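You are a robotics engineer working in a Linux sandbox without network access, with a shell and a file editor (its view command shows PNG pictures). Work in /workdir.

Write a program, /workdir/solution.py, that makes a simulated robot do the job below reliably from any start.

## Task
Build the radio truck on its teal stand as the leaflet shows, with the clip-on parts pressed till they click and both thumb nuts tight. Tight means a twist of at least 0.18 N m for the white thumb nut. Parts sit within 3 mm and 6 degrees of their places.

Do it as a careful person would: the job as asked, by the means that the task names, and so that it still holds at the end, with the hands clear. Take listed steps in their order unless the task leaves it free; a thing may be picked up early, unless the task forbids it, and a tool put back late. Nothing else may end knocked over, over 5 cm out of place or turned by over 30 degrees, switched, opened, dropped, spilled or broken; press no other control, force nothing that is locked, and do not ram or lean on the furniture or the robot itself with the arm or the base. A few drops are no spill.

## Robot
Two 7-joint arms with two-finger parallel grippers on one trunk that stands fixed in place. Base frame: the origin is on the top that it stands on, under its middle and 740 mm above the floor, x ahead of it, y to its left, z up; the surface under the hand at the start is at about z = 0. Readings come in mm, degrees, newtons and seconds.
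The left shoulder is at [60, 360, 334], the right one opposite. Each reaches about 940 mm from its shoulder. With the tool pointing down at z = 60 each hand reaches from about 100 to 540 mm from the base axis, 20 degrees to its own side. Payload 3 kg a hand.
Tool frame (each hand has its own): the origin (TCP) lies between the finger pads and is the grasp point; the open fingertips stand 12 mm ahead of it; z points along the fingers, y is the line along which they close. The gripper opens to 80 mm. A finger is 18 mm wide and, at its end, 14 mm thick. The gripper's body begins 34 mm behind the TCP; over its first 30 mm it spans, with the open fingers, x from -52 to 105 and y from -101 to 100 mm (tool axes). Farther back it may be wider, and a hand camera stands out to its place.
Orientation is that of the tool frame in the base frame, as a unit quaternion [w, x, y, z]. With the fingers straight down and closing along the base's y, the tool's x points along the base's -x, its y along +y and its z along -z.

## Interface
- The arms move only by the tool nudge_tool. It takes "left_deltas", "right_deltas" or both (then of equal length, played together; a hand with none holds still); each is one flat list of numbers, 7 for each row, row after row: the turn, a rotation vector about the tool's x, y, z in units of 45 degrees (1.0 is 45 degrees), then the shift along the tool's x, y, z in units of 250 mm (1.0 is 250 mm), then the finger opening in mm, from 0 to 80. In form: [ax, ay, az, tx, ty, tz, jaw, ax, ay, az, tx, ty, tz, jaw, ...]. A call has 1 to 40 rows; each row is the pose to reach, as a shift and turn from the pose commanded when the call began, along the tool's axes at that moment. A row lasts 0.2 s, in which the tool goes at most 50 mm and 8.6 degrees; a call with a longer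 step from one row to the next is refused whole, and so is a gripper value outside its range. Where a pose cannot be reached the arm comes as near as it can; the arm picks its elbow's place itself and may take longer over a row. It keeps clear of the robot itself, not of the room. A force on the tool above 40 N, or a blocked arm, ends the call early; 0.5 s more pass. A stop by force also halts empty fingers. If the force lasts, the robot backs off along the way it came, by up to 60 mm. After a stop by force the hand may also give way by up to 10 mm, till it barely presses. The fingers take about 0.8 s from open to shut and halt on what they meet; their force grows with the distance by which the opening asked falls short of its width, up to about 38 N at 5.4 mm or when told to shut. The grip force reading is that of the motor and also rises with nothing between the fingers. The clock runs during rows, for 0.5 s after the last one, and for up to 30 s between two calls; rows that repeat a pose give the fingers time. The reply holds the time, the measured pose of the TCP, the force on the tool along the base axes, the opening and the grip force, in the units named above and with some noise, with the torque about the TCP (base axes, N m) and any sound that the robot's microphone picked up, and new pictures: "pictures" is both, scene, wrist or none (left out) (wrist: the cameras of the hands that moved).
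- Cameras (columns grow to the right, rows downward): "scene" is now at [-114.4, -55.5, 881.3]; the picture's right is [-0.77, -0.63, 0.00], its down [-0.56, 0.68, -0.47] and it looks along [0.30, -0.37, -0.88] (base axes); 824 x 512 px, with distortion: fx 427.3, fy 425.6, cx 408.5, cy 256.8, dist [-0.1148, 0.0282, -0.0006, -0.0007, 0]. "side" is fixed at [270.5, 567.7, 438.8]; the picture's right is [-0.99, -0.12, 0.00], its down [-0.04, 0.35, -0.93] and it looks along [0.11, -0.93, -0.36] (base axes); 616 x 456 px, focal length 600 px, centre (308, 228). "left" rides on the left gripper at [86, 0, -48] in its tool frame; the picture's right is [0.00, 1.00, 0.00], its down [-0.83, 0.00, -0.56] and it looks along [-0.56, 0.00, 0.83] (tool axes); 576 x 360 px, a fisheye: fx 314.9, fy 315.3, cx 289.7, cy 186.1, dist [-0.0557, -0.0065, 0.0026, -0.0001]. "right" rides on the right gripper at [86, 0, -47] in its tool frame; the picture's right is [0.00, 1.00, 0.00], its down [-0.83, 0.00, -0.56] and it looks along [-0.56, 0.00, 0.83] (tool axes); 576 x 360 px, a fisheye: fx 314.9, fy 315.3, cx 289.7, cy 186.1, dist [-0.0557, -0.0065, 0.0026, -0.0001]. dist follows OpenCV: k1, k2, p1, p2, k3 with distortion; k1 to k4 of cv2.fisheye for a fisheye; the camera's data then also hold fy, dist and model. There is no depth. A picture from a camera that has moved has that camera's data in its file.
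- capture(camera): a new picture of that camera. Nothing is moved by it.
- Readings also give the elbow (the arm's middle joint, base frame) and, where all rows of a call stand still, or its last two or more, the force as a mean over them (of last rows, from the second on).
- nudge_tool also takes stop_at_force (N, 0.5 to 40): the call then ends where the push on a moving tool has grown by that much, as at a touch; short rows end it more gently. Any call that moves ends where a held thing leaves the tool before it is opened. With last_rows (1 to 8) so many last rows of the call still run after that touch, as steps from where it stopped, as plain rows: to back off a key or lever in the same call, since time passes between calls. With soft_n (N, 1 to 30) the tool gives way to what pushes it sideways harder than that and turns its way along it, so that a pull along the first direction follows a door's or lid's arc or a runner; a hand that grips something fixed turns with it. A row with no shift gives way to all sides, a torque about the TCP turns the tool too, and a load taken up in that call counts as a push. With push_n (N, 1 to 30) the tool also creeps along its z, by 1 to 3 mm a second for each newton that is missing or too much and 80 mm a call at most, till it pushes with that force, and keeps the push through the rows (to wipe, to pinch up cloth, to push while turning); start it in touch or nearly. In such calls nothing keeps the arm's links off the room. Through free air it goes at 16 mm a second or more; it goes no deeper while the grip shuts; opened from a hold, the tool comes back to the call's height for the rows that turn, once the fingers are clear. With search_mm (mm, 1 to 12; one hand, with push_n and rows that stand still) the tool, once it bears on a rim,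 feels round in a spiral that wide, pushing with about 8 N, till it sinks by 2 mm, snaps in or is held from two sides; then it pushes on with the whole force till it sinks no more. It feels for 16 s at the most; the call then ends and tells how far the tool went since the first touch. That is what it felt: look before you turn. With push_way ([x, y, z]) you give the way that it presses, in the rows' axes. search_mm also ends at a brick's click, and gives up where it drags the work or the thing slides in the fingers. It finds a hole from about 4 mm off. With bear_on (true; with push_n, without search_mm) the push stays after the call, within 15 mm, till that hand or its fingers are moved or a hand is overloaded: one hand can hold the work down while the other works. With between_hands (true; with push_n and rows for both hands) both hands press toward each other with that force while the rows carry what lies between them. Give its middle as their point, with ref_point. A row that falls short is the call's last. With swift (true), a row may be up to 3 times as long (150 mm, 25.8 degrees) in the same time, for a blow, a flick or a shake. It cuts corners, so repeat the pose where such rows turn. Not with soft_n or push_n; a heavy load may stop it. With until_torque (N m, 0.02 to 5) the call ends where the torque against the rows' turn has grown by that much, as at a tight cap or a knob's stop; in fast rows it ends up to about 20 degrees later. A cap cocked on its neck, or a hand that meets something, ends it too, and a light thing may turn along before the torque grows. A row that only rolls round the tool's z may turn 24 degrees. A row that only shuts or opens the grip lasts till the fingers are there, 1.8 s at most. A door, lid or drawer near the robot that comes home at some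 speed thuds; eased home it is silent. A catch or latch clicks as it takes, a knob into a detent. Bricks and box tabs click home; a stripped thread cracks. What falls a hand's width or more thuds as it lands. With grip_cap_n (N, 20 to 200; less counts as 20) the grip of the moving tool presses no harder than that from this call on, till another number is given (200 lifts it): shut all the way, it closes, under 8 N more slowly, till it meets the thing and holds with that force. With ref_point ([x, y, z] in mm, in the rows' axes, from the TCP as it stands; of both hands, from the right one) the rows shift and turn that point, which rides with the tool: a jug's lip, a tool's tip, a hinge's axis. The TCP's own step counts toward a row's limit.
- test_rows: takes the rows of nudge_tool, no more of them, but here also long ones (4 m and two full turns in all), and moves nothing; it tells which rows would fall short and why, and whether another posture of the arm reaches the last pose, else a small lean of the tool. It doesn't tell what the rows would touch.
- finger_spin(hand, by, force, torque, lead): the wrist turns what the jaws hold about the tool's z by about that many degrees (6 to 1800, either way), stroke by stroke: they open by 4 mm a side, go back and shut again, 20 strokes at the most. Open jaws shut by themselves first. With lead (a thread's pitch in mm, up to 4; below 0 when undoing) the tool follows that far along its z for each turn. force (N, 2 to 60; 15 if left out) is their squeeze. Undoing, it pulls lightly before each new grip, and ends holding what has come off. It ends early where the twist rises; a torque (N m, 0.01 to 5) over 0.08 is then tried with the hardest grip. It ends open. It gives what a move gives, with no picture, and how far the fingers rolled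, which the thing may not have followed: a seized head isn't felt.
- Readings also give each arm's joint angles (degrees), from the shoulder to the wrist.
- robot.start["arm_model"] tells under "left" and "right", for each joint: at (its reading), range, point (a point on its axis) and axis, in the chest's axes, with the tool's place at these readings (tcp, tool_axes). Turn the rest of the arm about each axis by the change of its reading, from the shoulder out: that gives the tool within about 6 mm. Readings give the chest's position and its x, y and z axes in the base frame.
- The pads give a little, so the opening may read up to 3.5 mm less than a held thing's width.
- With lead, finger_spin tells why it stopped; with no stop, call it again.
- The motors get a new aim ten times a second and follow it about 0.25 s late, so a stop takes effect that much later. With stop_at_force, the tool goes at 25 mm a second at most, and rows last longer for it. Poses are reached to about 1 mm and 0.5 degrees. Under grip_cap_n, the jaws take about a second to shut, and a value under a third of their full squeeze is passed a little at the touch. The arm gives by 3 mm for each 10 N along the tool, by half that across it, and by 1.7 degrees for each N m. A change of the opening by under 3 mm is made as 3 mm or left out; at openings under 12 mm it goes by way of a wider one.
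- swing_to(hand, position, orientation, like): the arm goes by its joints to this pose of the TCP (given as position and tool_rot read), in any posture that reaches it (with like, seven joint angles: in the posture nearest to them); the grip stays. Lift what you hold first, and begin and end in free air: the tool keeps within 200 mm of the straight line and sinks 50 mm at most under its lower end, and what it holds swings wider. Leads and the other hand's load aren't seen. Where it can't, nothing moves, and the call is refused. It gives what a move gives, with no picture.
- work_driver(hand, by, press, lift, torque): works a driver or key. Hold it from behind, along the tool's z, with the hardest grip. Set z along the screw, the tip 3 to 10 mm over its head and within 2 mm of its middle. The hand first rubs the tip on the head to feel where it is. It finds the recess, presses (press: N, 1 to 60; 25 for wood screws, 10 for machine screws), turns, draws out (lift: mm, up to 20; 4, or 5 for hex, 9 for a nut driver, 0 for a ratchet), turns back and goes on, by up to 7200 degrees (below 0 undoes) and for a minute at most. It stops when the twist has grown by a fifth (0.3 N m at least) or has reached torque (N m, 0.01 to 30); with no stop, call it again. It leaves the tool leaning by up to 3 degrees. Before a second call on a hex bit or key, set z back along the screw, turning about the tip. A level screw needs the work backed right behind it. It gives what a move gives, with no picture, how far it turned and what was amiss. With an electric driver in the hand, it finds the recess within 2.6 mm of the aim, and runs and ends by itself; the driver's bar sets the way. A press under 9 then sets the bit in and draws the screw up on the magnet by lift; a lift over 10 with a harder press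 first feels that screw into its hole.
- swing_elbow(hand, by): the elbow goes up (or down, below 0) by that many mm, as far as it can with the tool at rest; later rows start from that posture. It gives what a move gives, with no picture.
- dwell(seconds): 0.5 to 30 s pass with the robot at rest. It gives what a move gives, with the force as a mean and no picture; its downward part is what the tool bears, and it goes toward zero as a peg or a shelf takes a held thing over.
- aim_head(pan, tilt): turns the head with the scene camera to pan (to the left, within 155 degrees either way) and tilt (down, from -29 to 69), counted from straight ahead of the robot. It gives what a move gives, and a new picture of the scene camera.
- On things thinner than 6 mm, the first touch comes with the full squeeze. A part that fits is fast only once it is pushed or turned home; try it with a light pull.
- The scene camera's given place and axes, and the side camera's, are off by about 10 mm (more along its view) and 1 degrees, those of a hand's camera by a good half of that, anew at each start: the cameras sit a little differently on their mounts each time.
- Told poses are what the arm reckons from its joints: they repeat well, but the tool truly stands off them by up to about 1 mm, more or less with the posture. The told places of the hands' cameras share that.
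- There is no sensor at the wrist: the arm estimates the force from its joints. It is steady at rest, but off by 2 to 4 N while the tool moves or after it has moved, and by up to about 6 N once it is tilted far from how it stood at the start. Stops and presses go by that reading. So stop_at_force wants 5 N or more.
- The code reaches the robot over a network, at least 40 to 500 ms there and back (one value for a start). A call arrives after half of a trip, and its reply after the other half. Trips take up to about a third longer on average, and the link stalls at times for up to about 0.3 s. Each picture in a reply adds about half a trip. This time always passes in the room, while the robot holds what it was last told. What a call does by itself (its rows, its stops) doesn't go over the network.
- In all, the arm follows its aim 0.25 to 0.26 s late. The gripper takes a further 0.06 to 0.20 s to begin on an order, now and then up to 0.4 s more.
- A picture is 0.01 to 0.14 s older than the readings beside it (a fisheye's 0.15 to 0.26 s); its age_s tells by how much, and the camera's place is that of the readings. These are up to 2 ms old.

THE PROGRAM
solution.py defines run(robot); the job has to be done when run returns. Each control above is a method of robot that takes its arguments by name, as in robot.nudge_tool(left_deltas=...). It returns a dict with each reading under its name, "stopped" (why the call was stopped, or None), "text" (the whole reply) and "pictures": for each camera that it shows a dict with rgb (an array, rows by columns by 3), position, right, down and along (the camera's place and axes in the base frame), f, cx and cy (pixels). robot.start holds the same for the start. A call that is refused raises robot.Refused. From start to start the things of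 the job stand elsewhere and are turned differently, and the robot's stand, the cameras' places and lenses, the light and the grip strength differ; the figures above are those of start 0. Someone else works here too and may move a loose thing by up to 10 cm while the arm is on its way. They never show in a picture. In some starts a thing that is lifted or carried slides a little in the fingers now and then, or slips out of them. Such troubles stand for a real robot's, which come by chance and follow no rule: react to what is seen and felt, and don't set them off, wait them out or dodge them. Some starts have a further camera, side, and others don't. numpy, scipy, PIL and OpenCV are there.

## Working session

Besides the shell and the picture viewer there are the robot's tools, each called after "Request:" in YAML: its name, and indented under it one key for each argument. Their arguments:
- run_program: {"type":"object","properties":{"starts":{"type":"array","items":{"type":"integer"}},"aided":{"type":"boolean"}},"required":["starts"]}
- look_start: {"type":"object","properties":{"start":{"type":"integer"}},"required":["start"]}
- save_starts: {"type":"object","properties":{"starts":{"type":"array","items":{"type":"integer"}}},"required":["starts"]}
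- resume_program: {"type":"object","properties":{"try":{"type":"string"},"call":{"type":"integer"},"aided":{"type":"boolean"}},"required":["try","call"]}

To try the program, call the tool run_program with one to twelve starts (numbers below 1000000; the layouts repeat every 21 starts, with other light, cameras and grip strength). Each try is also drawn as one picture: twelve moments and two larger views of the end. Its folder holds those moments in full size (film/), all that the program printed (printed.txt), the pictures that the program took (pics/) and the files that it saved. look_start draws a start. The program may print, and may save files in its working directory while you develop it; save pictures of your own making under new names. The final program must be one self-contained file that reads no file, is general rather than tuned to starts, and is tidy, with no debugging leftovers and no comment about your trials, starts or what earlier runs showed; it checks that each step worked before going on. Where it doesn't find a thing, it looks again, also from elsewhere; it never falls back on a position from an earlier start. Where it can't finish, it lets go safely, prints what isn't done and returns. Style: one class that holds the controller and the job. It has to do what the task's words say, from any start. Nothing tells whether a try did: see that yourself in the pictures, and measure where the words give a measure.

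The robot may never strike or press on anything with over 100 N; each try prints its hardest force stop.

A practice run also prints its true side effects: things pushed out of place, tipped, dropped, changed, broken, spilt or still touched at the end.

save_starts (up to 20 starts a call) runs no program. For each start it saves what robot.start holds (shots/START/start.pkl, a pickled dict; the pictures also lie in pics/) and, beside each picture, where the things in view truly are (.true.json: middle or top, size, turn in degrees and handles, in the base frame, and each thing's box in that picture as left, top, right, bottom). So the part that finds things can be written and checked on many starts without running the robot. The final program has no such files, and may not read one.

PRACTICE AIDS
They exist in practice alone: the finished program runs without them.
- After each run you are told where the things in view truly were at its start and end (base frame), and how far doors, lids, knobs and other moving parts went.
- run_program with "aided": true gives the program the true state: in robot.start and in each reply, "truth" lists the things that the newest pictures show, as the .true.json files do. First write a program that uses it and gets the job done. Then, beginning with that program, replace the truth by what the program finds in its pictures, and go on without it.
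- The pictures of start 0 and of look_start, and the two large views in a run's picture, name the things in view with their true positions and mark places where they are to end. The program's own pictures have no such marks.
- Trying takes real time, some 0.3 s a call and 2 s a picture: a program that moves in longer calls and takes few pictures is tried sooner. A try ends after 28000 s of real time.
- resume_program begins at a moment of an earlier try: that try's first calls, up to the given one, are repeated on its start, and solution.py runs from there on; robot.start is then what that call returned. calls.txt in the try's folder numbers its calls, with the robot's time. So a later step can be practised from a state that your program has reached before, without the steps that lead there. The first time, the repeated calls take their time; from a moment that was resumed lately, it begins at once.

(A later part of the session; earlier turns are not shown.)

```bash
cd /workdir; wc -l src/*.py; cat build.sh; ls dev | head -100
```

```text
   183 src/10_geo.py
   197 src/20_parts.py
   332 src/30_vision.py
   337 src/35_detect.py
   125 src/40_kin.py
   191 src/45_grip.py
   395 src/50_robot.py
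   204 src/55_find.py
   229 src/60_plan.py
   136 src/70_handle.py
   227 src/75_seat.py
   128 src/80_job.py
  2684 total
#!/bin/bash
cat /workdir/src/[0-9]*.py > /workdir/dev/sol.py
X.pkl
__pycache__
base.py
cam.py
crop.py
data.py
e1.py
ed.py
ex.py
fake.py
fing.py
fing2.py
fing3.py
fing4.py
fing5.py
full.py
full_view.py
geo.py
held.py
kin.py
lay.py
leaf.py
leaf2.py
lg.sh
models.py
multi.py
off.py
par.json
res.sh
show.py
slides.py
sol.py
st_a.pkl
st_b.pkl
st_peck.py
stock
sv.py
t_all.py
t_b.py
t_body.py
t_c.py
t_c2.py
t_c3.py
t_d.py
t_drag.py
t_e.py
t_exh.py
t_exh2.py
t_exh3.py
t_f.py
t_fail.py
t_fit.py
t_fit2.py
t_fit3.py
t_g.py
t_grip.py
t_grip2.py
t_h.py
t_hand.py
t_j.py
t_kin.py
t_lay.py
t_lay2.py
t_loc.py
t_m.py
t_mark.py
t_mem.py
t_merit.py
t_p.py
t_plan.py
t_pose.py
t_pres.py
t_press.py
t_r.py
t_reach.py
t_s.py
t_slide.py
t_stand.py
t_stock.py
t_sv.py
t_tr.py
t_v.py
t_why.py
t_x.py
t_x2.py
t_x3.py
t_yaw.py
wrap.py
x_hand.py
x_probe.py
x_probe2.py
x_survey.py
xp.py
```

```bash
cd /workdir; cat src/70_handle.py
```

```text
    # ------------------------------------------------------------ taking and leaving parts

    def still_fits(self, part, plan, goal):
        """Whether the planned way down still serves if it leads to this goal."""
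        change = max(np.divide(apart(plan.pick.goal, goal), (4, 12)))
        relief = make_relief(self.things(part), self.fixtures, goal[None, :2, 3], plan.pick.slant)
        return change < 1 or (change < 3 and np.isfinite(room_costs(relief, goal, plan.width, [(plan.gap, 1, 0)])[0]))

    def take(self, part, plan):
        """Looks at the part again, grips it as planned and lifts it. Tells whether it hangs in the hand."""
        arm, opening = plan.arm, plan.width + 2 * plan.gap
        part.frame = plan.start
        if not self.hover(arm, plan.pick):
            return False
        arm.jaw = opening
        for height, options in ((40, {}), (0, {"stop_at_force": 12})):
            if not self.check_place(part, [self.look(arm)]):
                return False
            goal = part.frame @ plan.hold
            if not self.still_fits(part, plan, goal):
                self.note("replan", apart(plan.pick.goal, goal))
                return False
            if not self.glide(arm, shift(*height * arm.slant, height) @ goal, rest=2, **options):
                return self.shun(arm, plan.pick)
        width = self.set_jaw(arm, 0)
        miss = untwist(inv(goal) @ self.tool(arm))
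        self.note("shut", width, plan.width, self.state[arm.name + "_grasp_force"], miss)
        if not -2 < plan.width - width < (24 if part.kind in AXLES else 4):
            self.set_jaw(arm, opening)
            part.views = []
            if width < 2:
                part.state = "lost"
                self.phantoms.append((part.kind, part.frame))
            else:
                self.check_place(part, self.look_closely(part))
            return self.shun(arm, plan.pick)
        part.grip, part.width = plan.hold @ twist(miss * [1, 0, 1, 0, 1, 0]), plan.width
        part.state, part.home, part.squeezed, arm.load = "held", False, width, part
        part.marks = imprint(self.look(arm), part.shape, arm.aim @ inv(part.grip), self.truck())
        plan.pick.goal = self.draw_out(arm) @ goal
        plan.start = plan.pick.goal @ inv(plan.hold)
        self.retreat(arm)
        return True

    def draw_out(self, arm):
        """If the part just gripped lies on the table under the truck, draws it out by the shortest way. Gives that shift."""
        part, spot = arm.load, arm.aim[None, :2, 3]
        points = apply(inv(part.grip), thinned_points(part.shape.skin, 4))
        steps = np.array([shift(x, y, 2) for x in range(-72, 73, 6) for y in range(-72, 73, 6)])
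        if apply(arm.aim, points)[:, 2].min() < 10:
            spots, finger = np.vstack([spot - part.shape.radius, spot + part.shape.radius]), FINGER + [0, part.width / 2, 0]
            under = headroom(make_relief(self.truck(), self.easel, spots), steps @ arm.aim, points, 3) < -1
            if under[len(steps) // 2]:
                points = np.vstack([points, finger, finger * [1, -1, 1]])
                hemmed = headroom(make_relief(self.things(), self.fixtures, spots), steps @ arm.aim, points, 3) < -1
                step = steps[np.argmin(norm(steps[:, :2, 3], axis=1) + 200 * under + 30 * hemmed)]
                self.note("draw out", step[:2, 3])
                self.glide(arm, shift(z=2) @ arm.aim)
                self.glide(arm, shift(*step[:2, 3]) @ arm.aim, pace=8, stop_at_force=12)
        return shift(*arm.aim[:2, 3] - spot[0])

    def let_go(self, arm, slack, state, frame):
        part, arm.load = arm.load, None
        part.frame, part.state, part.views = frame, state, []
        for opening in np.r_[np.arange(self.state[arm.name + "_gripper_width"] + 6, part.width + 1, 4), part.width + 2 * slack]:
            self.set_jaw(arm, opening)
        if state == "fitted":
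            self.step_clear(arm, part)
        self.retreat(arm)

    def step_clear(self, arm, part):
        """Slides the open fingers along the part just let go and opens them further, if that takes them away from
        what else is near; even a light rub would lift the truck with them."""
        lengths, widths, here = np.array([[0], [2], [-2], [4], [-4]]), arm.jaw + np.array([0, 6]), part.frame @ part.grip
        steps = np.array([[shift(*length * unit(np.cross(here[:3, 1], [0, 0, 1])))] * 2 for length in lengths])
        costs = abs(lengths) / 6 + [0, -0.2 if arm.jaw < min(part.width + 6, 74) else np.inf]
        for things, margins in ((self.things(part), (4, 3, 2, 1, 0)), (self.things(), (0,))):
            relief = make_relief(things, self.fixtures, here[None, :2, 3])
            costs = costs + room_costs(relief, steps @ here, widths, [(0, margin, -margin) for margin in margins])[0]
        step, wider = np.unravel_index(costs.argmin(), costs.shape)
        self.note("clear", lengths[step, 0], wider, costs.ravel())
        if step:
            self.glide(arm, steps[step, 0] @ arm.aim, pace=2)
        if wider:
            self.set_jaw(arm, widths[1])

    def set_down(self, arm, goal, slack, frame, state="loose"):
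        """Lowers the held part till it bears on the table, at the goal at the latest, and leaves it there."""
        self.glide(arm, shift(*25 * arm.slant, 25) @ goal, stop_at_force=20)
        self.glide(arm, shift(z=-0.5) @ goal, rest=2, stop_at_force=9)
        self.let_go(arm, slack, state, frame)

    def put_back(self, plan):
        """Returns the held part to where it was taken from or, if no way leads there, puts it down."""
        arm = plan.arm
        self.note("put back")
        if any(self.hover(arm, plan.pick) for _ in range(3)):
            return self.set_down(arm, plan.pick.goal, plan.gap, plan.start)
        return self.put_down(arm)

    def put_down(self, arm):
        """Leaves the held part on whatever lies under the hand."""
        frame, arm.top = arm.aim @ inv(arm.load.grip), arm.aim[2, 3]
        self.glide(arm, shift(z=-apply(frame, arm.load.shape.corners)[:, 2].min()) @ arm.aim, pace=10, stop_at_force=8)
        self.let_go(arm, 4, "lost", arm.aim @ inv(arm.load.grip))

    def carry(self, plan):
        """Brings the held part over its planned place and gives a picture from there; puts it back if that fails or it has slid far."""
        arm, part = plan.arm, plan.arm.load
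        if self.hover(arm, plan.place):
            view = self.check_grip(arm)
            distance, angle = apart(part.grip, plan.hold)
            if distance < 8 and angle < 12 and (part.kind in AXLES or abs(view.opening - part.squeezed) < 2.5):
                return view
        self.shun(arm, plan.pick)
        return self.put_back(plan)

    def drag(self, part, plan):
        """Rests the fingertips on the part and draws it along the table. It may turn or lag, so it then counts as lost."""
        arm = plan.arm
        if self.hover(arm, plan) and self.check_place(part, [self.look(arm)]) and self.reach_down(plan, plan.goal):
            self.sink(arm, shift(z=-4) @ plan.goal)
            start = shift(*give(arm.aim, 5)) @ arm.aim
            self.glide(arm, start, rest=1)
            self.note("drag", part.kind, plan.step[:2, 3], self.force(arm))
            self.glide(arm, plan.step @ start, pace=5, stop_at_force=20)
            self.note("dragged", arm.aim[:3, 3] - start[:3, 3], self.force(arm))
            part.frame, part.state = shift(*(arm.aim - start)[:2, 3]) @ part.frame, "lost"
        self.retreat(arm)

    def move(self, part, plan):
        """Sets the part down elsewhere. One that was turned over may have toppled, so it then counts as lost."""
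        if self.take(part, plan) and self.carry(plan):
            turned = plan.rest[2, :3] @ plan.start[2, :3] < 0.9
            self.set_down(plan.arm, plan.target @ part.grip, plan.slack, plan.rest, "lost" if turned else "loose")
```

```bash
cd /workdir; cat src/45_grip.py; cat dev/t_c.py; cat dev/off.py; cat dev/wrap.py; cat dev/full.py
```

```text
# ---------------------------------------------------------------- ways to hold a part, and room for the hand

AXES = {"x": turn("z", 90), "y": np.eye(4), "z": turn("x", 90), "xz": turn("y", 43) @ turn("z", 90)}
# Where the pads may pinch a part: the point between them, the axis along which they close, the width there and a cost.
PINCHES = {
    "chassis": [((x, 0, 7), "y", 51.8, 0.1 + abs(x) / 120) for x in (0, -20, 20, -36, 36, -48, 48)]
               + [((s * 104, 0, 6), "y", 51.8, 2.5) for s in BOTH] + [((s * 90, 0, 45), "x", 5.8, 3) for s in BOTH]
               + [((0, s * 20, 6.3), "z", 12.6, 0.5) for s in BOTH],
    "motor": [((3, 3.4, 13), "y", 32.4, 0.2), ((-3, 3.4, 13), "y", 32.4, 0.2), ((0, 3.4, 8), "y", 32.4, 0.6)]
             + [((0, y, 13), "x", 16.8, abs(y - 1) / 15) for y in (1, -7, 8)] + [((0, 0, 9.8), "z", 19.6, 0.5)],
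    "battery": [((x, 0, 11), "y", 26.2, abs(x) / 40) for x in (0, -10, 10)] + [((10, 0, 5), "y", 26.2, 0.6)]
               + [((0, y, 11), "x", 45.2, 0.2 + y / 20) for y in (0, 7)] + [((0, 3, 8.3), "z", 15.8, 0.4)],
    "receiver": [((0, 0, 10), "y", 31.6, 0), ((0, 0, 10), "x", 21.6, 0.1), ((0, 8, 11), "x", 21.6, 0.5)]
                + [((5, 0, z), "y", 31.6, 0.5) for z in (5, 11)] + [((0, 0, 8), "z", 16, 0.4)],
    "geared axle": [((0, s * 43, 0), "x", 55.2, 0) for s in BOTH],
    "plain axle": [((0, 43, 0), "x", 55.2, 0)],
    "bumper": [((-4, 0, 7), "y", 57.6, 0.3), ((-10, 0, 7), "y", 57.6, 0.2), ((4, 0, 7), "y", 52, 0), ((-11, 0, 3), "y", 57.6, 0.6)]
              + [((-4.2, y, 7), "x", 24.3, 0.4) for y in (-17, 0, 17)] + [((-4, 0, 6.2), "z", 12.4, 0.4)],
    "bull bar": [((10, 0, 7), "y", 57.2, 0.2), ((-4, 0, 5), "y", 51.8, 0), ((12.8, 0, 22), "y", 39.2, 0.8)]
                + [((4.4, y, 5), "x", 24.8, 0.5) for y in (-17, 0, 17)] + [((12.8, 0, 18.9), "z", 37.8, 0.6), ((-3, 0, 4), "z", 8, 0.5)],
    "body": [((x, 0, 10), "y", 55.4, abs(x - 10) / 120) for x in (10, -10, 30, -30)] + [((55, 0, 24), "y", 55.4, 0.4)]
            + [((20, s * 20, 10.2), "z", 10.5, 0.6) for s in BOTH],
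    "spare wheel": [((0, 0, 10), "y", 53.6, 0), ((12, 0, 9), "z", 18, 0.5)],
    "nut": [((0, 0, 8), "y", 25.8, 0), ((3, 0, 6.8), "z", 13.6, 0.4)],
    "roll bar": [((0, 0, z), "y", 50.6, cost) for z, cost in ((30, 0), (38, 0.1), (46, 0.3))] + [((0, 0, 5), "y", 53.6, 0.5)]
                + [((0, 18, 5), "x", 17.6, 1), ((0, 22, 33), "y", 6.6, 1.2), ((2, 0, 4), "z", 7.9, 0.3)],
    "seat": [((0, 0, 8), "y", 33.8, 0), ((-8, 0, 18), "y", 33.4, 0.6), ((0, 0, 7), "x", 25.8, 0.8)]
            + [((0, y, 7), "x", 25.8, 1) for y in (-11, 11)] + [((7, 0, 5.8), "z", 11.6, 0.5), ((-1, 0, 16), "xz", 42.2, 0.6)],
    "exhaust": [((0, 0, z), "y", 14, cost) for z, cost in ((17, 0), (23, 0.1), (10, 0.2))] + [((0, 0, 21), "z", 41.9, 0.8)],
    "aerial": [((0, 0, 86), "y", 5.8, 0.2), ((0, 0, 11), "y", 13.8, 0), ((0, 0, 15), "y", 13.8, 0.3)],
    "cab": [((x, 0, z), "y", 53.6, cost) for x in (0, -8) for z, cost in ((28, 0), (36, 0.1))] + [((0, 0, 17), "x", 69.4, 0.8)],
    "beacon": [((0, 0, 8), "y", 14.6, 0), ((0, 0, 4), "y", 14.6, 0.6), ((0, 0, 7.7), "z", 15.4, 0.5)],
}
# Parts that are held by a soft tyre, which gives by up to 20 mm in the grip.
AXLES = ("geared axle", "plain axle")
# Where the fingertips may press a part home: the point, and the radius of a small top there.
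PRESSES = {
    "motor": ((0, 1, 19.6), 0), "receiver": ((0, 0, 16), 0), "bumper": ((-1, 0, 12), 0), "bull bar": ((12.8, 0, 37.8), 0),
    "roll bar": ((0, 0, 58.3), 0), "seat": ((6, 0, 11.6), 0), "exhaust": ((0, 0, 41.9), 4), "aerial": ((0, 0, 91.2), 3),
    "cab": ((-14, 0, 48.3), 0), "beacon": ((0, 0, 15.4), 6),
}
# The gap on each side of the part, the margin round the fingers, and what so little room costs.
TAKING = ((8, 5, 0), (6, 3, 0.15), (4, 2, 0.5), (3, 1, 1.2))
LEAVING = ((4, 3, 0), (2.5, 2, 0.2), (2, 0, 1.0))
TOUCHING = ((0, 3, 0), (0, 1, 0.6))
STEEPEST = 75


def thinned(solids, spacing):
    shape = make_shape(solids, spacing)
    return np.vstack([shape.edges, thinned_points(shape.skin, spacing)])


FINGER = thinned(hand_solids(0)[2:4], 4.5)
PALM = thinned(hand_solids(0)[4:6] + hand_solids(0)[7:], 12)


def make_holds(shape, pinches):
    """The tool frames, in the part's frame, at which the hand can hold it, with their widths, costs and bearings."""
    holds = []
    for point, axis, width, cost in pinches:
        hand = make_hull(hand_solids(width + 2))
        hand.planes[hand.first[4]:, 3] -= 2
        for flip, lean in np.ndindex(2, 45):
            angle = (lean * 8 + 180) % 360 - 180
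            for side, depth in [(side, depth) for side in (0, -4.5, 4.5) for depth in (4, 7, 9.5)]:
                frame = shift(*point) @ AXES[axis] @ turn("z", 180 * flip) @ DOWN @ turn("y", angle) @ shift(side, 0, -depth)
                bearing = list(AXES).index(axis) * 90 + flip * 45 + lean
                holds.append((frame, width, cost + abs(side) / 25 + (depth - 4) ** 2 / 70, bearing, hand))
    frames, widths, costs, bearings, hands = zip(*holds)
    return Record(frames=np.array(frames), widths=np.array(widths), costs=np.array(costs), bearings=np.array(bearings),
                  hands=hands, shape=shape)


def touch_frames(points, radius, yaws=12, angles=range(-45, 46, 9)):
    """The tool frames at which the shut fingers rest on these points: a small top under one fingertip, else their low edge."""
    leaning = [shift(z=radius * np.tan(np.radians(abs(angle)))) @ DOWN @ turn("y", angle)
               @ shift(*(0, 6) if radius else (8.5 * np.sign(angle), 0), -12) for angle in angles]
    places = np.array([shift(*point) for point in np.atleast_2d(points)])
    return (places[:, None, None] @ spins("z", yaws)[:, None] @ leaning).reshape(-1, 4, 4)


def give(frame, force):
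    """How far beyond the frame the tool has to aim to push down with that force; the arm is softest along the tool."""
    return 0.26 * force * ([0, 0, -1] - frame[2, 2] * frame[:3, 2])


def peck_places():
    """Level shifts that cover the doubt about where the studs are, from the middle out and now and then back there."""
    def ring(radius, first, step):
        return [radius * turn("z", angle)[:3, 0] for angle in range(first, 360, step)]

    middle = [np.zeros(3)]
    return middle + ring(1.6, 0, 120) + middle + ring(1.6, 60, 120) + ring(2.8, 30, 60) + ring(3.2, 0, 60) + middle


def drops_back(shape, pose, axis, angles):
    """Whether a part that is leant out of a resting pose about one of its axes is still rising through these angles."""
    ups = [pose[2, :3] @ twist(np.r_[0, 0, 0, unit(axis) * angle])[:3, :3] for angle in angles]
    return (np.diff(((shape.centre - shape.corners) @ np.transpose(ups)).max(0)) > 0).all()


def rests_firmly(shape, pose):
    return all(drops_back(shape, pose, axis, (7, 9)) for axis in spins("z", 12)[:, 0, :3] @ pose[:3, :3])


def leans(shape, starts, pose):
    """Turns that leave a part, brought from one of the starts, short of the resting pose, into which it will then drop back."""
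    found = {0: np.eye(4)}
    for axis in np.cross(starts[:, 2, :3], pose[2, :3]) if (starts[:, 2, :3] @ pose[2, :3]).max() < 0.8 else ():
        for angle in (12, 24, 36) if abs(unit(axis)[:2]).max() > 0.995 else ():
            if drops_back(shape, pose, axis, (angle, angle + 10, angle + 12)):
                found[(*unit(axis).round(), angle)] = twist(np.r_[0, 0, 0, unit(axis) * angle])
    return list(found.values())


def hold_fits(holds, index):
    """Whether the shut hand touches the part with its pads alone."""
    return depths(holds.hands[index], apply(inv(holds.frames[index]), holds.shape.skin)).min() > 0


def make_relief(things, fixtures, spots, slant=np.zeros(2)):
    """The height of the fixtures and of the (shape, frame) things over each mm of the table round the spots.

    Heights are taken along lines that lean by the slant (mm aside for each mm up)."""
    reach = 190 + 200 * abs(slant)
    low = spots.min(0) - reach
    size = ((spots.max(0) + reach - low) // 4 + 1).astype(int)
    origins = np.c_[low + 2 + 4 * np.mgrid[:size[0], :size[1]].reshape(2, -1).T + 400 * slant, np.full(size.prod(), 400)]
    tops = []
    for batch in np.array_split(origins, len(origins) // 5000 + 1):
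        enter, leave = cast(fixtures, batch, -np.r_[slant, 1][None])
        tops.append(np.where((enter < leave) & (leave > 0), np.maximum(400 - enter, 0), 0))
    heights, barred = (np.kron((np.vstack(tops) * chosen).max(1).reshape(size), np.ones((4, 4))).astype(np.float32)
                       for chosen in (fixtures.colours != "barred", fixtures.colours == "barred"))
    for shape, frame in things:
        points = apply(frame, np.vstack([shape.skin, shape.edges]))
        cells = (points[:, :2] - points[:, 2:] * slant - low).astype(int)
        inside = ((cells >= 0) & (cells < heights.shape)).all(1)
        np.maximum.at(heights, tuple(cells[inside].T), points[inside, 2])
    return Record(low=low, slant=slant, heights=cv2.morphologyEx(heights, cv2.MORPH_CLOSE, np.ones((3, 3))), barred=barred, widened={})


def headroom(relief, frames, points, margin):
    """For each frame, how high its lowest points stay over all that lies within the margin of them."""
    if margin not in relief.widened:
        kernel = cv2.getStructuringElement(cv2.MORPH_ELLIPSE, (2 * margin + 1,) * 2)
        relief.widened[margin] = np.maximum(cv2.dilate(relief.heights, kernel), relief.barred)
    shear = shift(*-relief.low)[:3]
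    shear[:2, 2] = -relief.slant
    points, rooms = np.c_[points, np.ones(len(points))].T.astype(np.float32), []
    for batch in np.array_split((shear @ frames).astype(np.float32), len(frames) // 200 + 1):
        x, y, z = batch.transpose(1, 0, 2) @ points
        rooms.append((z - relief.widened[margin][x.astype(np.int32), y.astype(np.int32)]).min(1))
    return np.concatenate(rooms)


def tilt_costs(rows, lean):
    """From the z rows of tool frames, what it costs that the tool leans; inf where that is by more than lean,
    where its fingers would not close level, or where it would touch the table."""
    tilts = np.degrees(np.arccos(np.clip(-rows[..., 2], -1, 1)))
    lowest = (rows @ np.array([(-9, 0, 12, 1), (9, 0, 12, 1), (92, 0, -43, 1), (-53, 0, -40, 1)]).T).min(-1)
    return np.where((tilts < lean) & (abs(rows[..., 1]) < 0.45) & (lowest > 0.9), (tilts / 50) ** 2, np.inf)


def least_costs(holds, frames, costs, lean):
    """For each hold, the least that it can cost at one of the part's frames."""
    order = np.argsort(np.broadcast_to(costs, len(frames)))
    chosen = order[np.unique(frames[order, 2].round(3) + 0.0, axis=0, return_index=True)[1]]
    return (tilt_costs(frames[chosen, 2] @ holds.frames, lean) + np.broadcast_to(costs, len(frames))[chosen]).min(1)


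def room_costs(relief, frames, widths, levels, lean=STEEPEST):
    """For a hand let down from above to each frame: what its room costs (inf if it has none), and the gap to open by."""
    size, widths = frames.shape[:-2], np.broadcast_to(widths, frames.shape[:-2]).ravel()
    frames = frames.reshape(-1, 4, 4)
    costs, gaps = np.full(len(frames), np.inf), np.zeros(len(frames))
    tilts = tilt_costs(frames[:, 2], lean)
    chosen = np.flatnonzero(np.isfinite(tilts))
    for gap, margin, cost in levels:
        gaps[chosen] = np.minimum(gap, 39.8 - widths[chosen] / 2)
        aside = (widths[chosen] / 2 + gaps[chosen])[:, None, None] * (shift(y=1) - np.eye(4))
        room = np.minimum(*(headroom(relief, frames[chosen] @ (np.eye(4) + s * aside), FINGER * [1, s, 1], margin) for s in BOTH))
        costs[chosen[room > 0.9]] = cost + np.maximum(0, 2.5 - room[room > 0.9]) / 6
        chosen = chosen[room <= 0.9]
    chosen = np.flatnonzero(np.isfinite(costs))
    room = headroom(relief, frames[chosen], PALM, 8)
    costs[chosen] += np.where(room > 3, np.maximum(0, 12 - room) / 18, np.inf)
    return (costs + tilts).reshape(size), gaps.reshape(size)
from off import *
b=offline('067_start52',213)
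for p in b.parts[1:]:
    if p.kind=='nut' or p.state!='loose': continue
    pl=b.plan_fitting(p)
    if not pl: continue
    keep=[(q,q.state,q.frame) for q in b.parts]
    for q in b.parts[:p.step+1]: q.frame,q.state=b.seat_frame(q),'fitted'
    p.grip=p.shape.symmetries[pl.place.index]@pl.hold; p.width=pl.width; a=pl.arm; a.jaw=pl.width+2*pl.slack; b.glide=lambda *a,**k:1; b.set_jaw=b.glide
    print(p.kind,end=' '); b.step_clear(a,p)
    for q,s,f in keep: q.state,q.frame=s,f
from wrap import *
from fake import Fake
def offline(run,n,start=None):
    d=glob.glob(f'/workdir/runs/{run}*')[0]; b=Dev(Fake((start if start is not None else int(d.split('start')[-1]))%21)); b.load(run,n); b.loud=True
    for a in b.arms: b.robot.q[a.name]=PARK.copy()
    b.state.update(b.robot.reply()); return b
def why(b,part,targets,around=None,there=None,lean=180,tag=''):
    h=b.holds[part.kind]; starts=part.frame@part.shape.symmetries; picks,places=starts[:,None]@h.frames,targets[:40,None]@h.frames
    ex=np.where(-places[...,2,2]<np.cos(np.radians(lean)),np.inf,0)
    bd=h.costs+least_costs(h,starts,0,75)+least_costs(h,targets,0,min(lean,75)); g=np.flatnonzero(np.isfinite(bd))
    sp=lambda F:np.vstack([F[:,:2,3]-part.shape.radius-30,F[:,:2,3]+part.shape.radius+30])
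    A=make_relief(b.things(part) if around is None else around,b.fixtures,sp(starts)); B=make_relief(b.things(part) if there is None else there,b.fixtures,sp(targets))
    g=np.random.default_rng(0).permutation(g)[:max(60,2400//len(picks))]
    t,_=room_costs(A,picks[:,g],h.widths[g],TAKING); l,_=room_costs(B,places[:,g],h.widths[g],LEAVING); f=np.array([hold_fits(h,i) for i in g])
    ft,fl=np.isfinite(t).any(0)&f,np.isfinite(l).any(0)&f; s=''
    for a in b.arms:
        s+=' %s pick %d place %d'%(a.name,sum(b.approach(a,picks[:,g[i]],t[:,i],(part.shape,inv(h.frames[g[i]])),PARK) is not None for i in np.flatnonzero(ft)[:20]),sum(b.approach(a,places[:,g[i]],l[:,i],(part.shape,inv(h.frames[g[i]])),PARK) is not None for i in np.flatnonzero(fl)[:20]))
    print(tag,part.kind,part.frame[:3,3].round(),'n',len(g),'take',ft.sum(),'leave',fl.sum(),'all',(ft&fl).sum(),s,flush=True)
"development wrapper: logs calls and pictures"
from sol import *
import pickle,time,traceback,copy,glob
np.set_printoptions(suppress=True,precision=2,linewidth=200)
def strip(v):
    return Record(**{k:x for k,x in vars(v).items() if k not in('smooth','fields','image')})
def dress(v):
    if v.rgb.ndim<3: v.rgb=cv2.imdecode(v.rgb,1)
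    if not hasattr(v,'image'): v.image=(v.rgb.tobytes(),v.rgb.shape); v.rgb=np.frombuffer(v.image[0],np.uint8).reshape(v.image[1])
    return v
def fmt(x):
    if isinstance(x,(float,np.floating)): return '%.2f'%x
    if isinstance(x,(tuple,list,np.ndarray)): return '['+' '.join(('%.1f'%y if len(x)>2 else fmt(y)) if isinstance(y,(float,np.floating)) else fmt(y) for y in x)+']'
    return str(x)
class Counting:
    def __init__(s,robot,b): s.__dict__.update(robot=robot,b=b)
    def __getattr__(s,name):
        x=getattr(s.robot,name)
        if name in('Refused','reply') or not callable(x): return x
        def f(**k):
            r=x(**k); s.b.n+=1; return r
        return f
class Dev(TruckBuilder):
    quiet=(); loud=False
    def __init__(s,robot):
        s.t0=time.time(); s.n=0; s.trace=[]; s.truth=[]; s.views=[]
        if 'left' not in robot.start.get('pictures',{}) or 'right' not in robot.start['pictures']: robot.start['pictures']=pickle.load(open('/workdir/shots/0/start.pkl','rb'))['pictures']
        super().__init__(Counting(robot,s))
    def note(s,*a):
        if a[0] not in s.quiet: s.log(s.n,*map(fmt,a))
    def log(s,*a):
        if s.loud: print(*a)
        else:
            with open('log.txt','a') as f: print(*a,file=f)
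    def call(s,control,**k):
        try: r=super().call(control,**k)
        except InterruptedError:
            s.log(s.n,'  SLIP',(s.state['stopped'] or '')[:50],[l for l in s.state['text'].splitlines() if l.startswith('heard')]); raise
        if r['stopped']=='refused': s.log(s.n,'  refused',control,k.get('hand')); return r
        s.trace.append(control[0] if k.get('pictures','none')=='none' else 'P')
        if r.get('truth'): s.truth=r['truth']
        if r['stopped']: s.log(s.n,'  stopped',control[:5],r['stopped'][:95].replace('stopped in row','row').replace('the force on the tool changed by as much as was asked','touch').split(';')[0],*[fmt(s.force(a)) for a in s.arms if a.name+'_deltas' in k or k.get('hand')==a.name])
        for l in r['text'].splitlines():
            if l.startswith('heard'): s.log(s.n,'  ',l)
        return r
    def arrived(s,arm,goal):
        ok=super().arrived(arm,goal)
        if not ok and not s.state['stopped']: s.note('  short',arm.name,s.tool(arm)[:3,3],s.tool(arm)[:3,3]-goal[:3,3],apart(s.tool(arm),goal)[1],s.joints(arm).round().astype(int).tolist(),[l[l.find('('):][:90] for l in s.state['text'].splitlines() if 'short' in l or 'reach' in l][:1])
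        return ok
    def set_room(s,*a): s.room=a; super().set_room(*a)
    def look(s,arm):
        v=super().look(arm); v.hand=arm.name; v.n=s.n; w=strip(v); w.truth=s.truth; w.rgb=cv2.imencode('.png',np.ascontiguousarray(v.rgb))[1]
        w.things=[(p.kind,p.frame.copy() if p.state!='held' else s.tool([a for a in s.arms if a.load is p][0])@inv(p.grip),p.state) for p in s.parts+[s.stand] if p.state!='lost']
        with open('views.pkl','ab') as f: pickle.dump(w,f)
        return v
    def save(s):
        parts=[{k:(x if k!='views' else [v.n for v in x]) for k,x in vars(p).items() if k not in('shape','carrier')} for p in s.parts]
        arms=[dict(offset=a.offset,top=a.top,slant=a.slant,jaw=a.jaw,correction=a.correction,aim=a.aim,camera=a.camera,load=[i for i,p in enumerate(s.parts) if p is a.load]) for a in s.arms]
        pickle.dump(dict(n=s.n,parts=parts,arms=arms,stand=s.stand.frame,room=s.room,extra=getattr(s,'extra',None),parents=getattr(s,'parents',[]),failures=[(a.name,g) for a,g in s.failures],first=[v.n for v in s.first_views],places=[([k for k in s.kit if s.kit[k] is h][0],f) for h,f in s.first_places],phantoms=s.phantoms,missed=s.missed,joints=[s.joints(a) for a in s.arms]),open('state%d.pkl'%s.n,'wb'))
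    def load(s,run,n):
        d=pickle.load(open(glob.glob(f'/workdir/runs/{run}*/state{n}.pkl')[0],'rb')); s.n=d['n']; s.set_stand(d['stand']); s.set_room(*(d['room'] if len(d['room'])==3 else (d['room'][0],[(c[:,0].min(),c[:,1].min(),c[:,1].max()) for c in d['room'][2].corners.reshape(-1,8,3)],d['room'][1]))); s.extra=d['extra']; s.parents=d.get('parents',[])+[(run,n)]; s.saved=d
        pool={v.n:v for r,m in s.parents for v in views_of(r) if v.n<=m}; get=lambda v:dress(v) if not isinstance(v,int) else get(pool[v])
        for v in pool.values(): v.frame=v.told@d['arms'][v.hand=='right']['correction']; v.blockers[0]=(s.screens,np.eye(4)); v.offset=getattr(v,'offset',np.zeros(3))
        s.failures=[(s.arms[a=='right'],g) for a,g in d.get('failures',[])]
        s.first_views=[get(v) for v in d.get('first',[])]; s.first_places=[(s.kit[k],f) for k,f in d.get('places',[])]; s.phantoms=d.get('phantoms',[]); s.missed=d.get('missed',[])
        for p,(kind,carrier,place) in zip(d['parts'],STEPS):
            q=Record(**{'tries':0,'vouched':False,'home':p['state']=='fitted','frame':None,**p}); q.shape=s.kit[kind]; q.carrier=next(x for x in s.parts+[s.stand] if x.kind==carrier); q.seat=shift(*place); q.step=len(s.parts); q.views=[get(v) for v in p.get('views',[])]; s.parts.append(q)
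        for a,x in zip(s.arms,d['arms']):
            vars(a).update(x); a.load=s.parts[x['load'][0]] if x['load'] else None
    def advance(s,p):
        s.note('--',p.kind,p.tries,'%.0fs'%(time.time()-s.t0)); return super().advance(p)
    def attempt(s,*a):
        s.save(); return super().attempt(*a)
    def report(s):
        import resource; print('calls',s.n,'%.0f s'%(time.time()-s.t0),'cpu %.0f'%time.process_time(),'MB',resource.getrusage(0).ru_maxrss//1000)
    def part(s,kind,i=0): return [p for p in s.parts if p.kind==kind][i]
    def force(s,arm): return np.array(s.state[arm.name+'_contact_force'],float)
def views_of(run):
    f=glob.glob(f'/workdir/runs/{run}*/views.pkl'); out=[]
    if not f: return out
    f=open(f[0],'rb')
    while True:
        try: x=pickle.load(f)
        except EOFError: return out
        out+=x if isinstance(x,list) else [x]
def runner(body,cls=Dev):
    def run(robot):
        b=cls(robot)
        try: body(b)
        except Exception: print(traceback.format_exc()[-900:])
        b.report()
    return run
import sys,os; sys.path.insert(0,'/workdir/dev')
from wrap import *
run=runner(lambda b: b.build())
```

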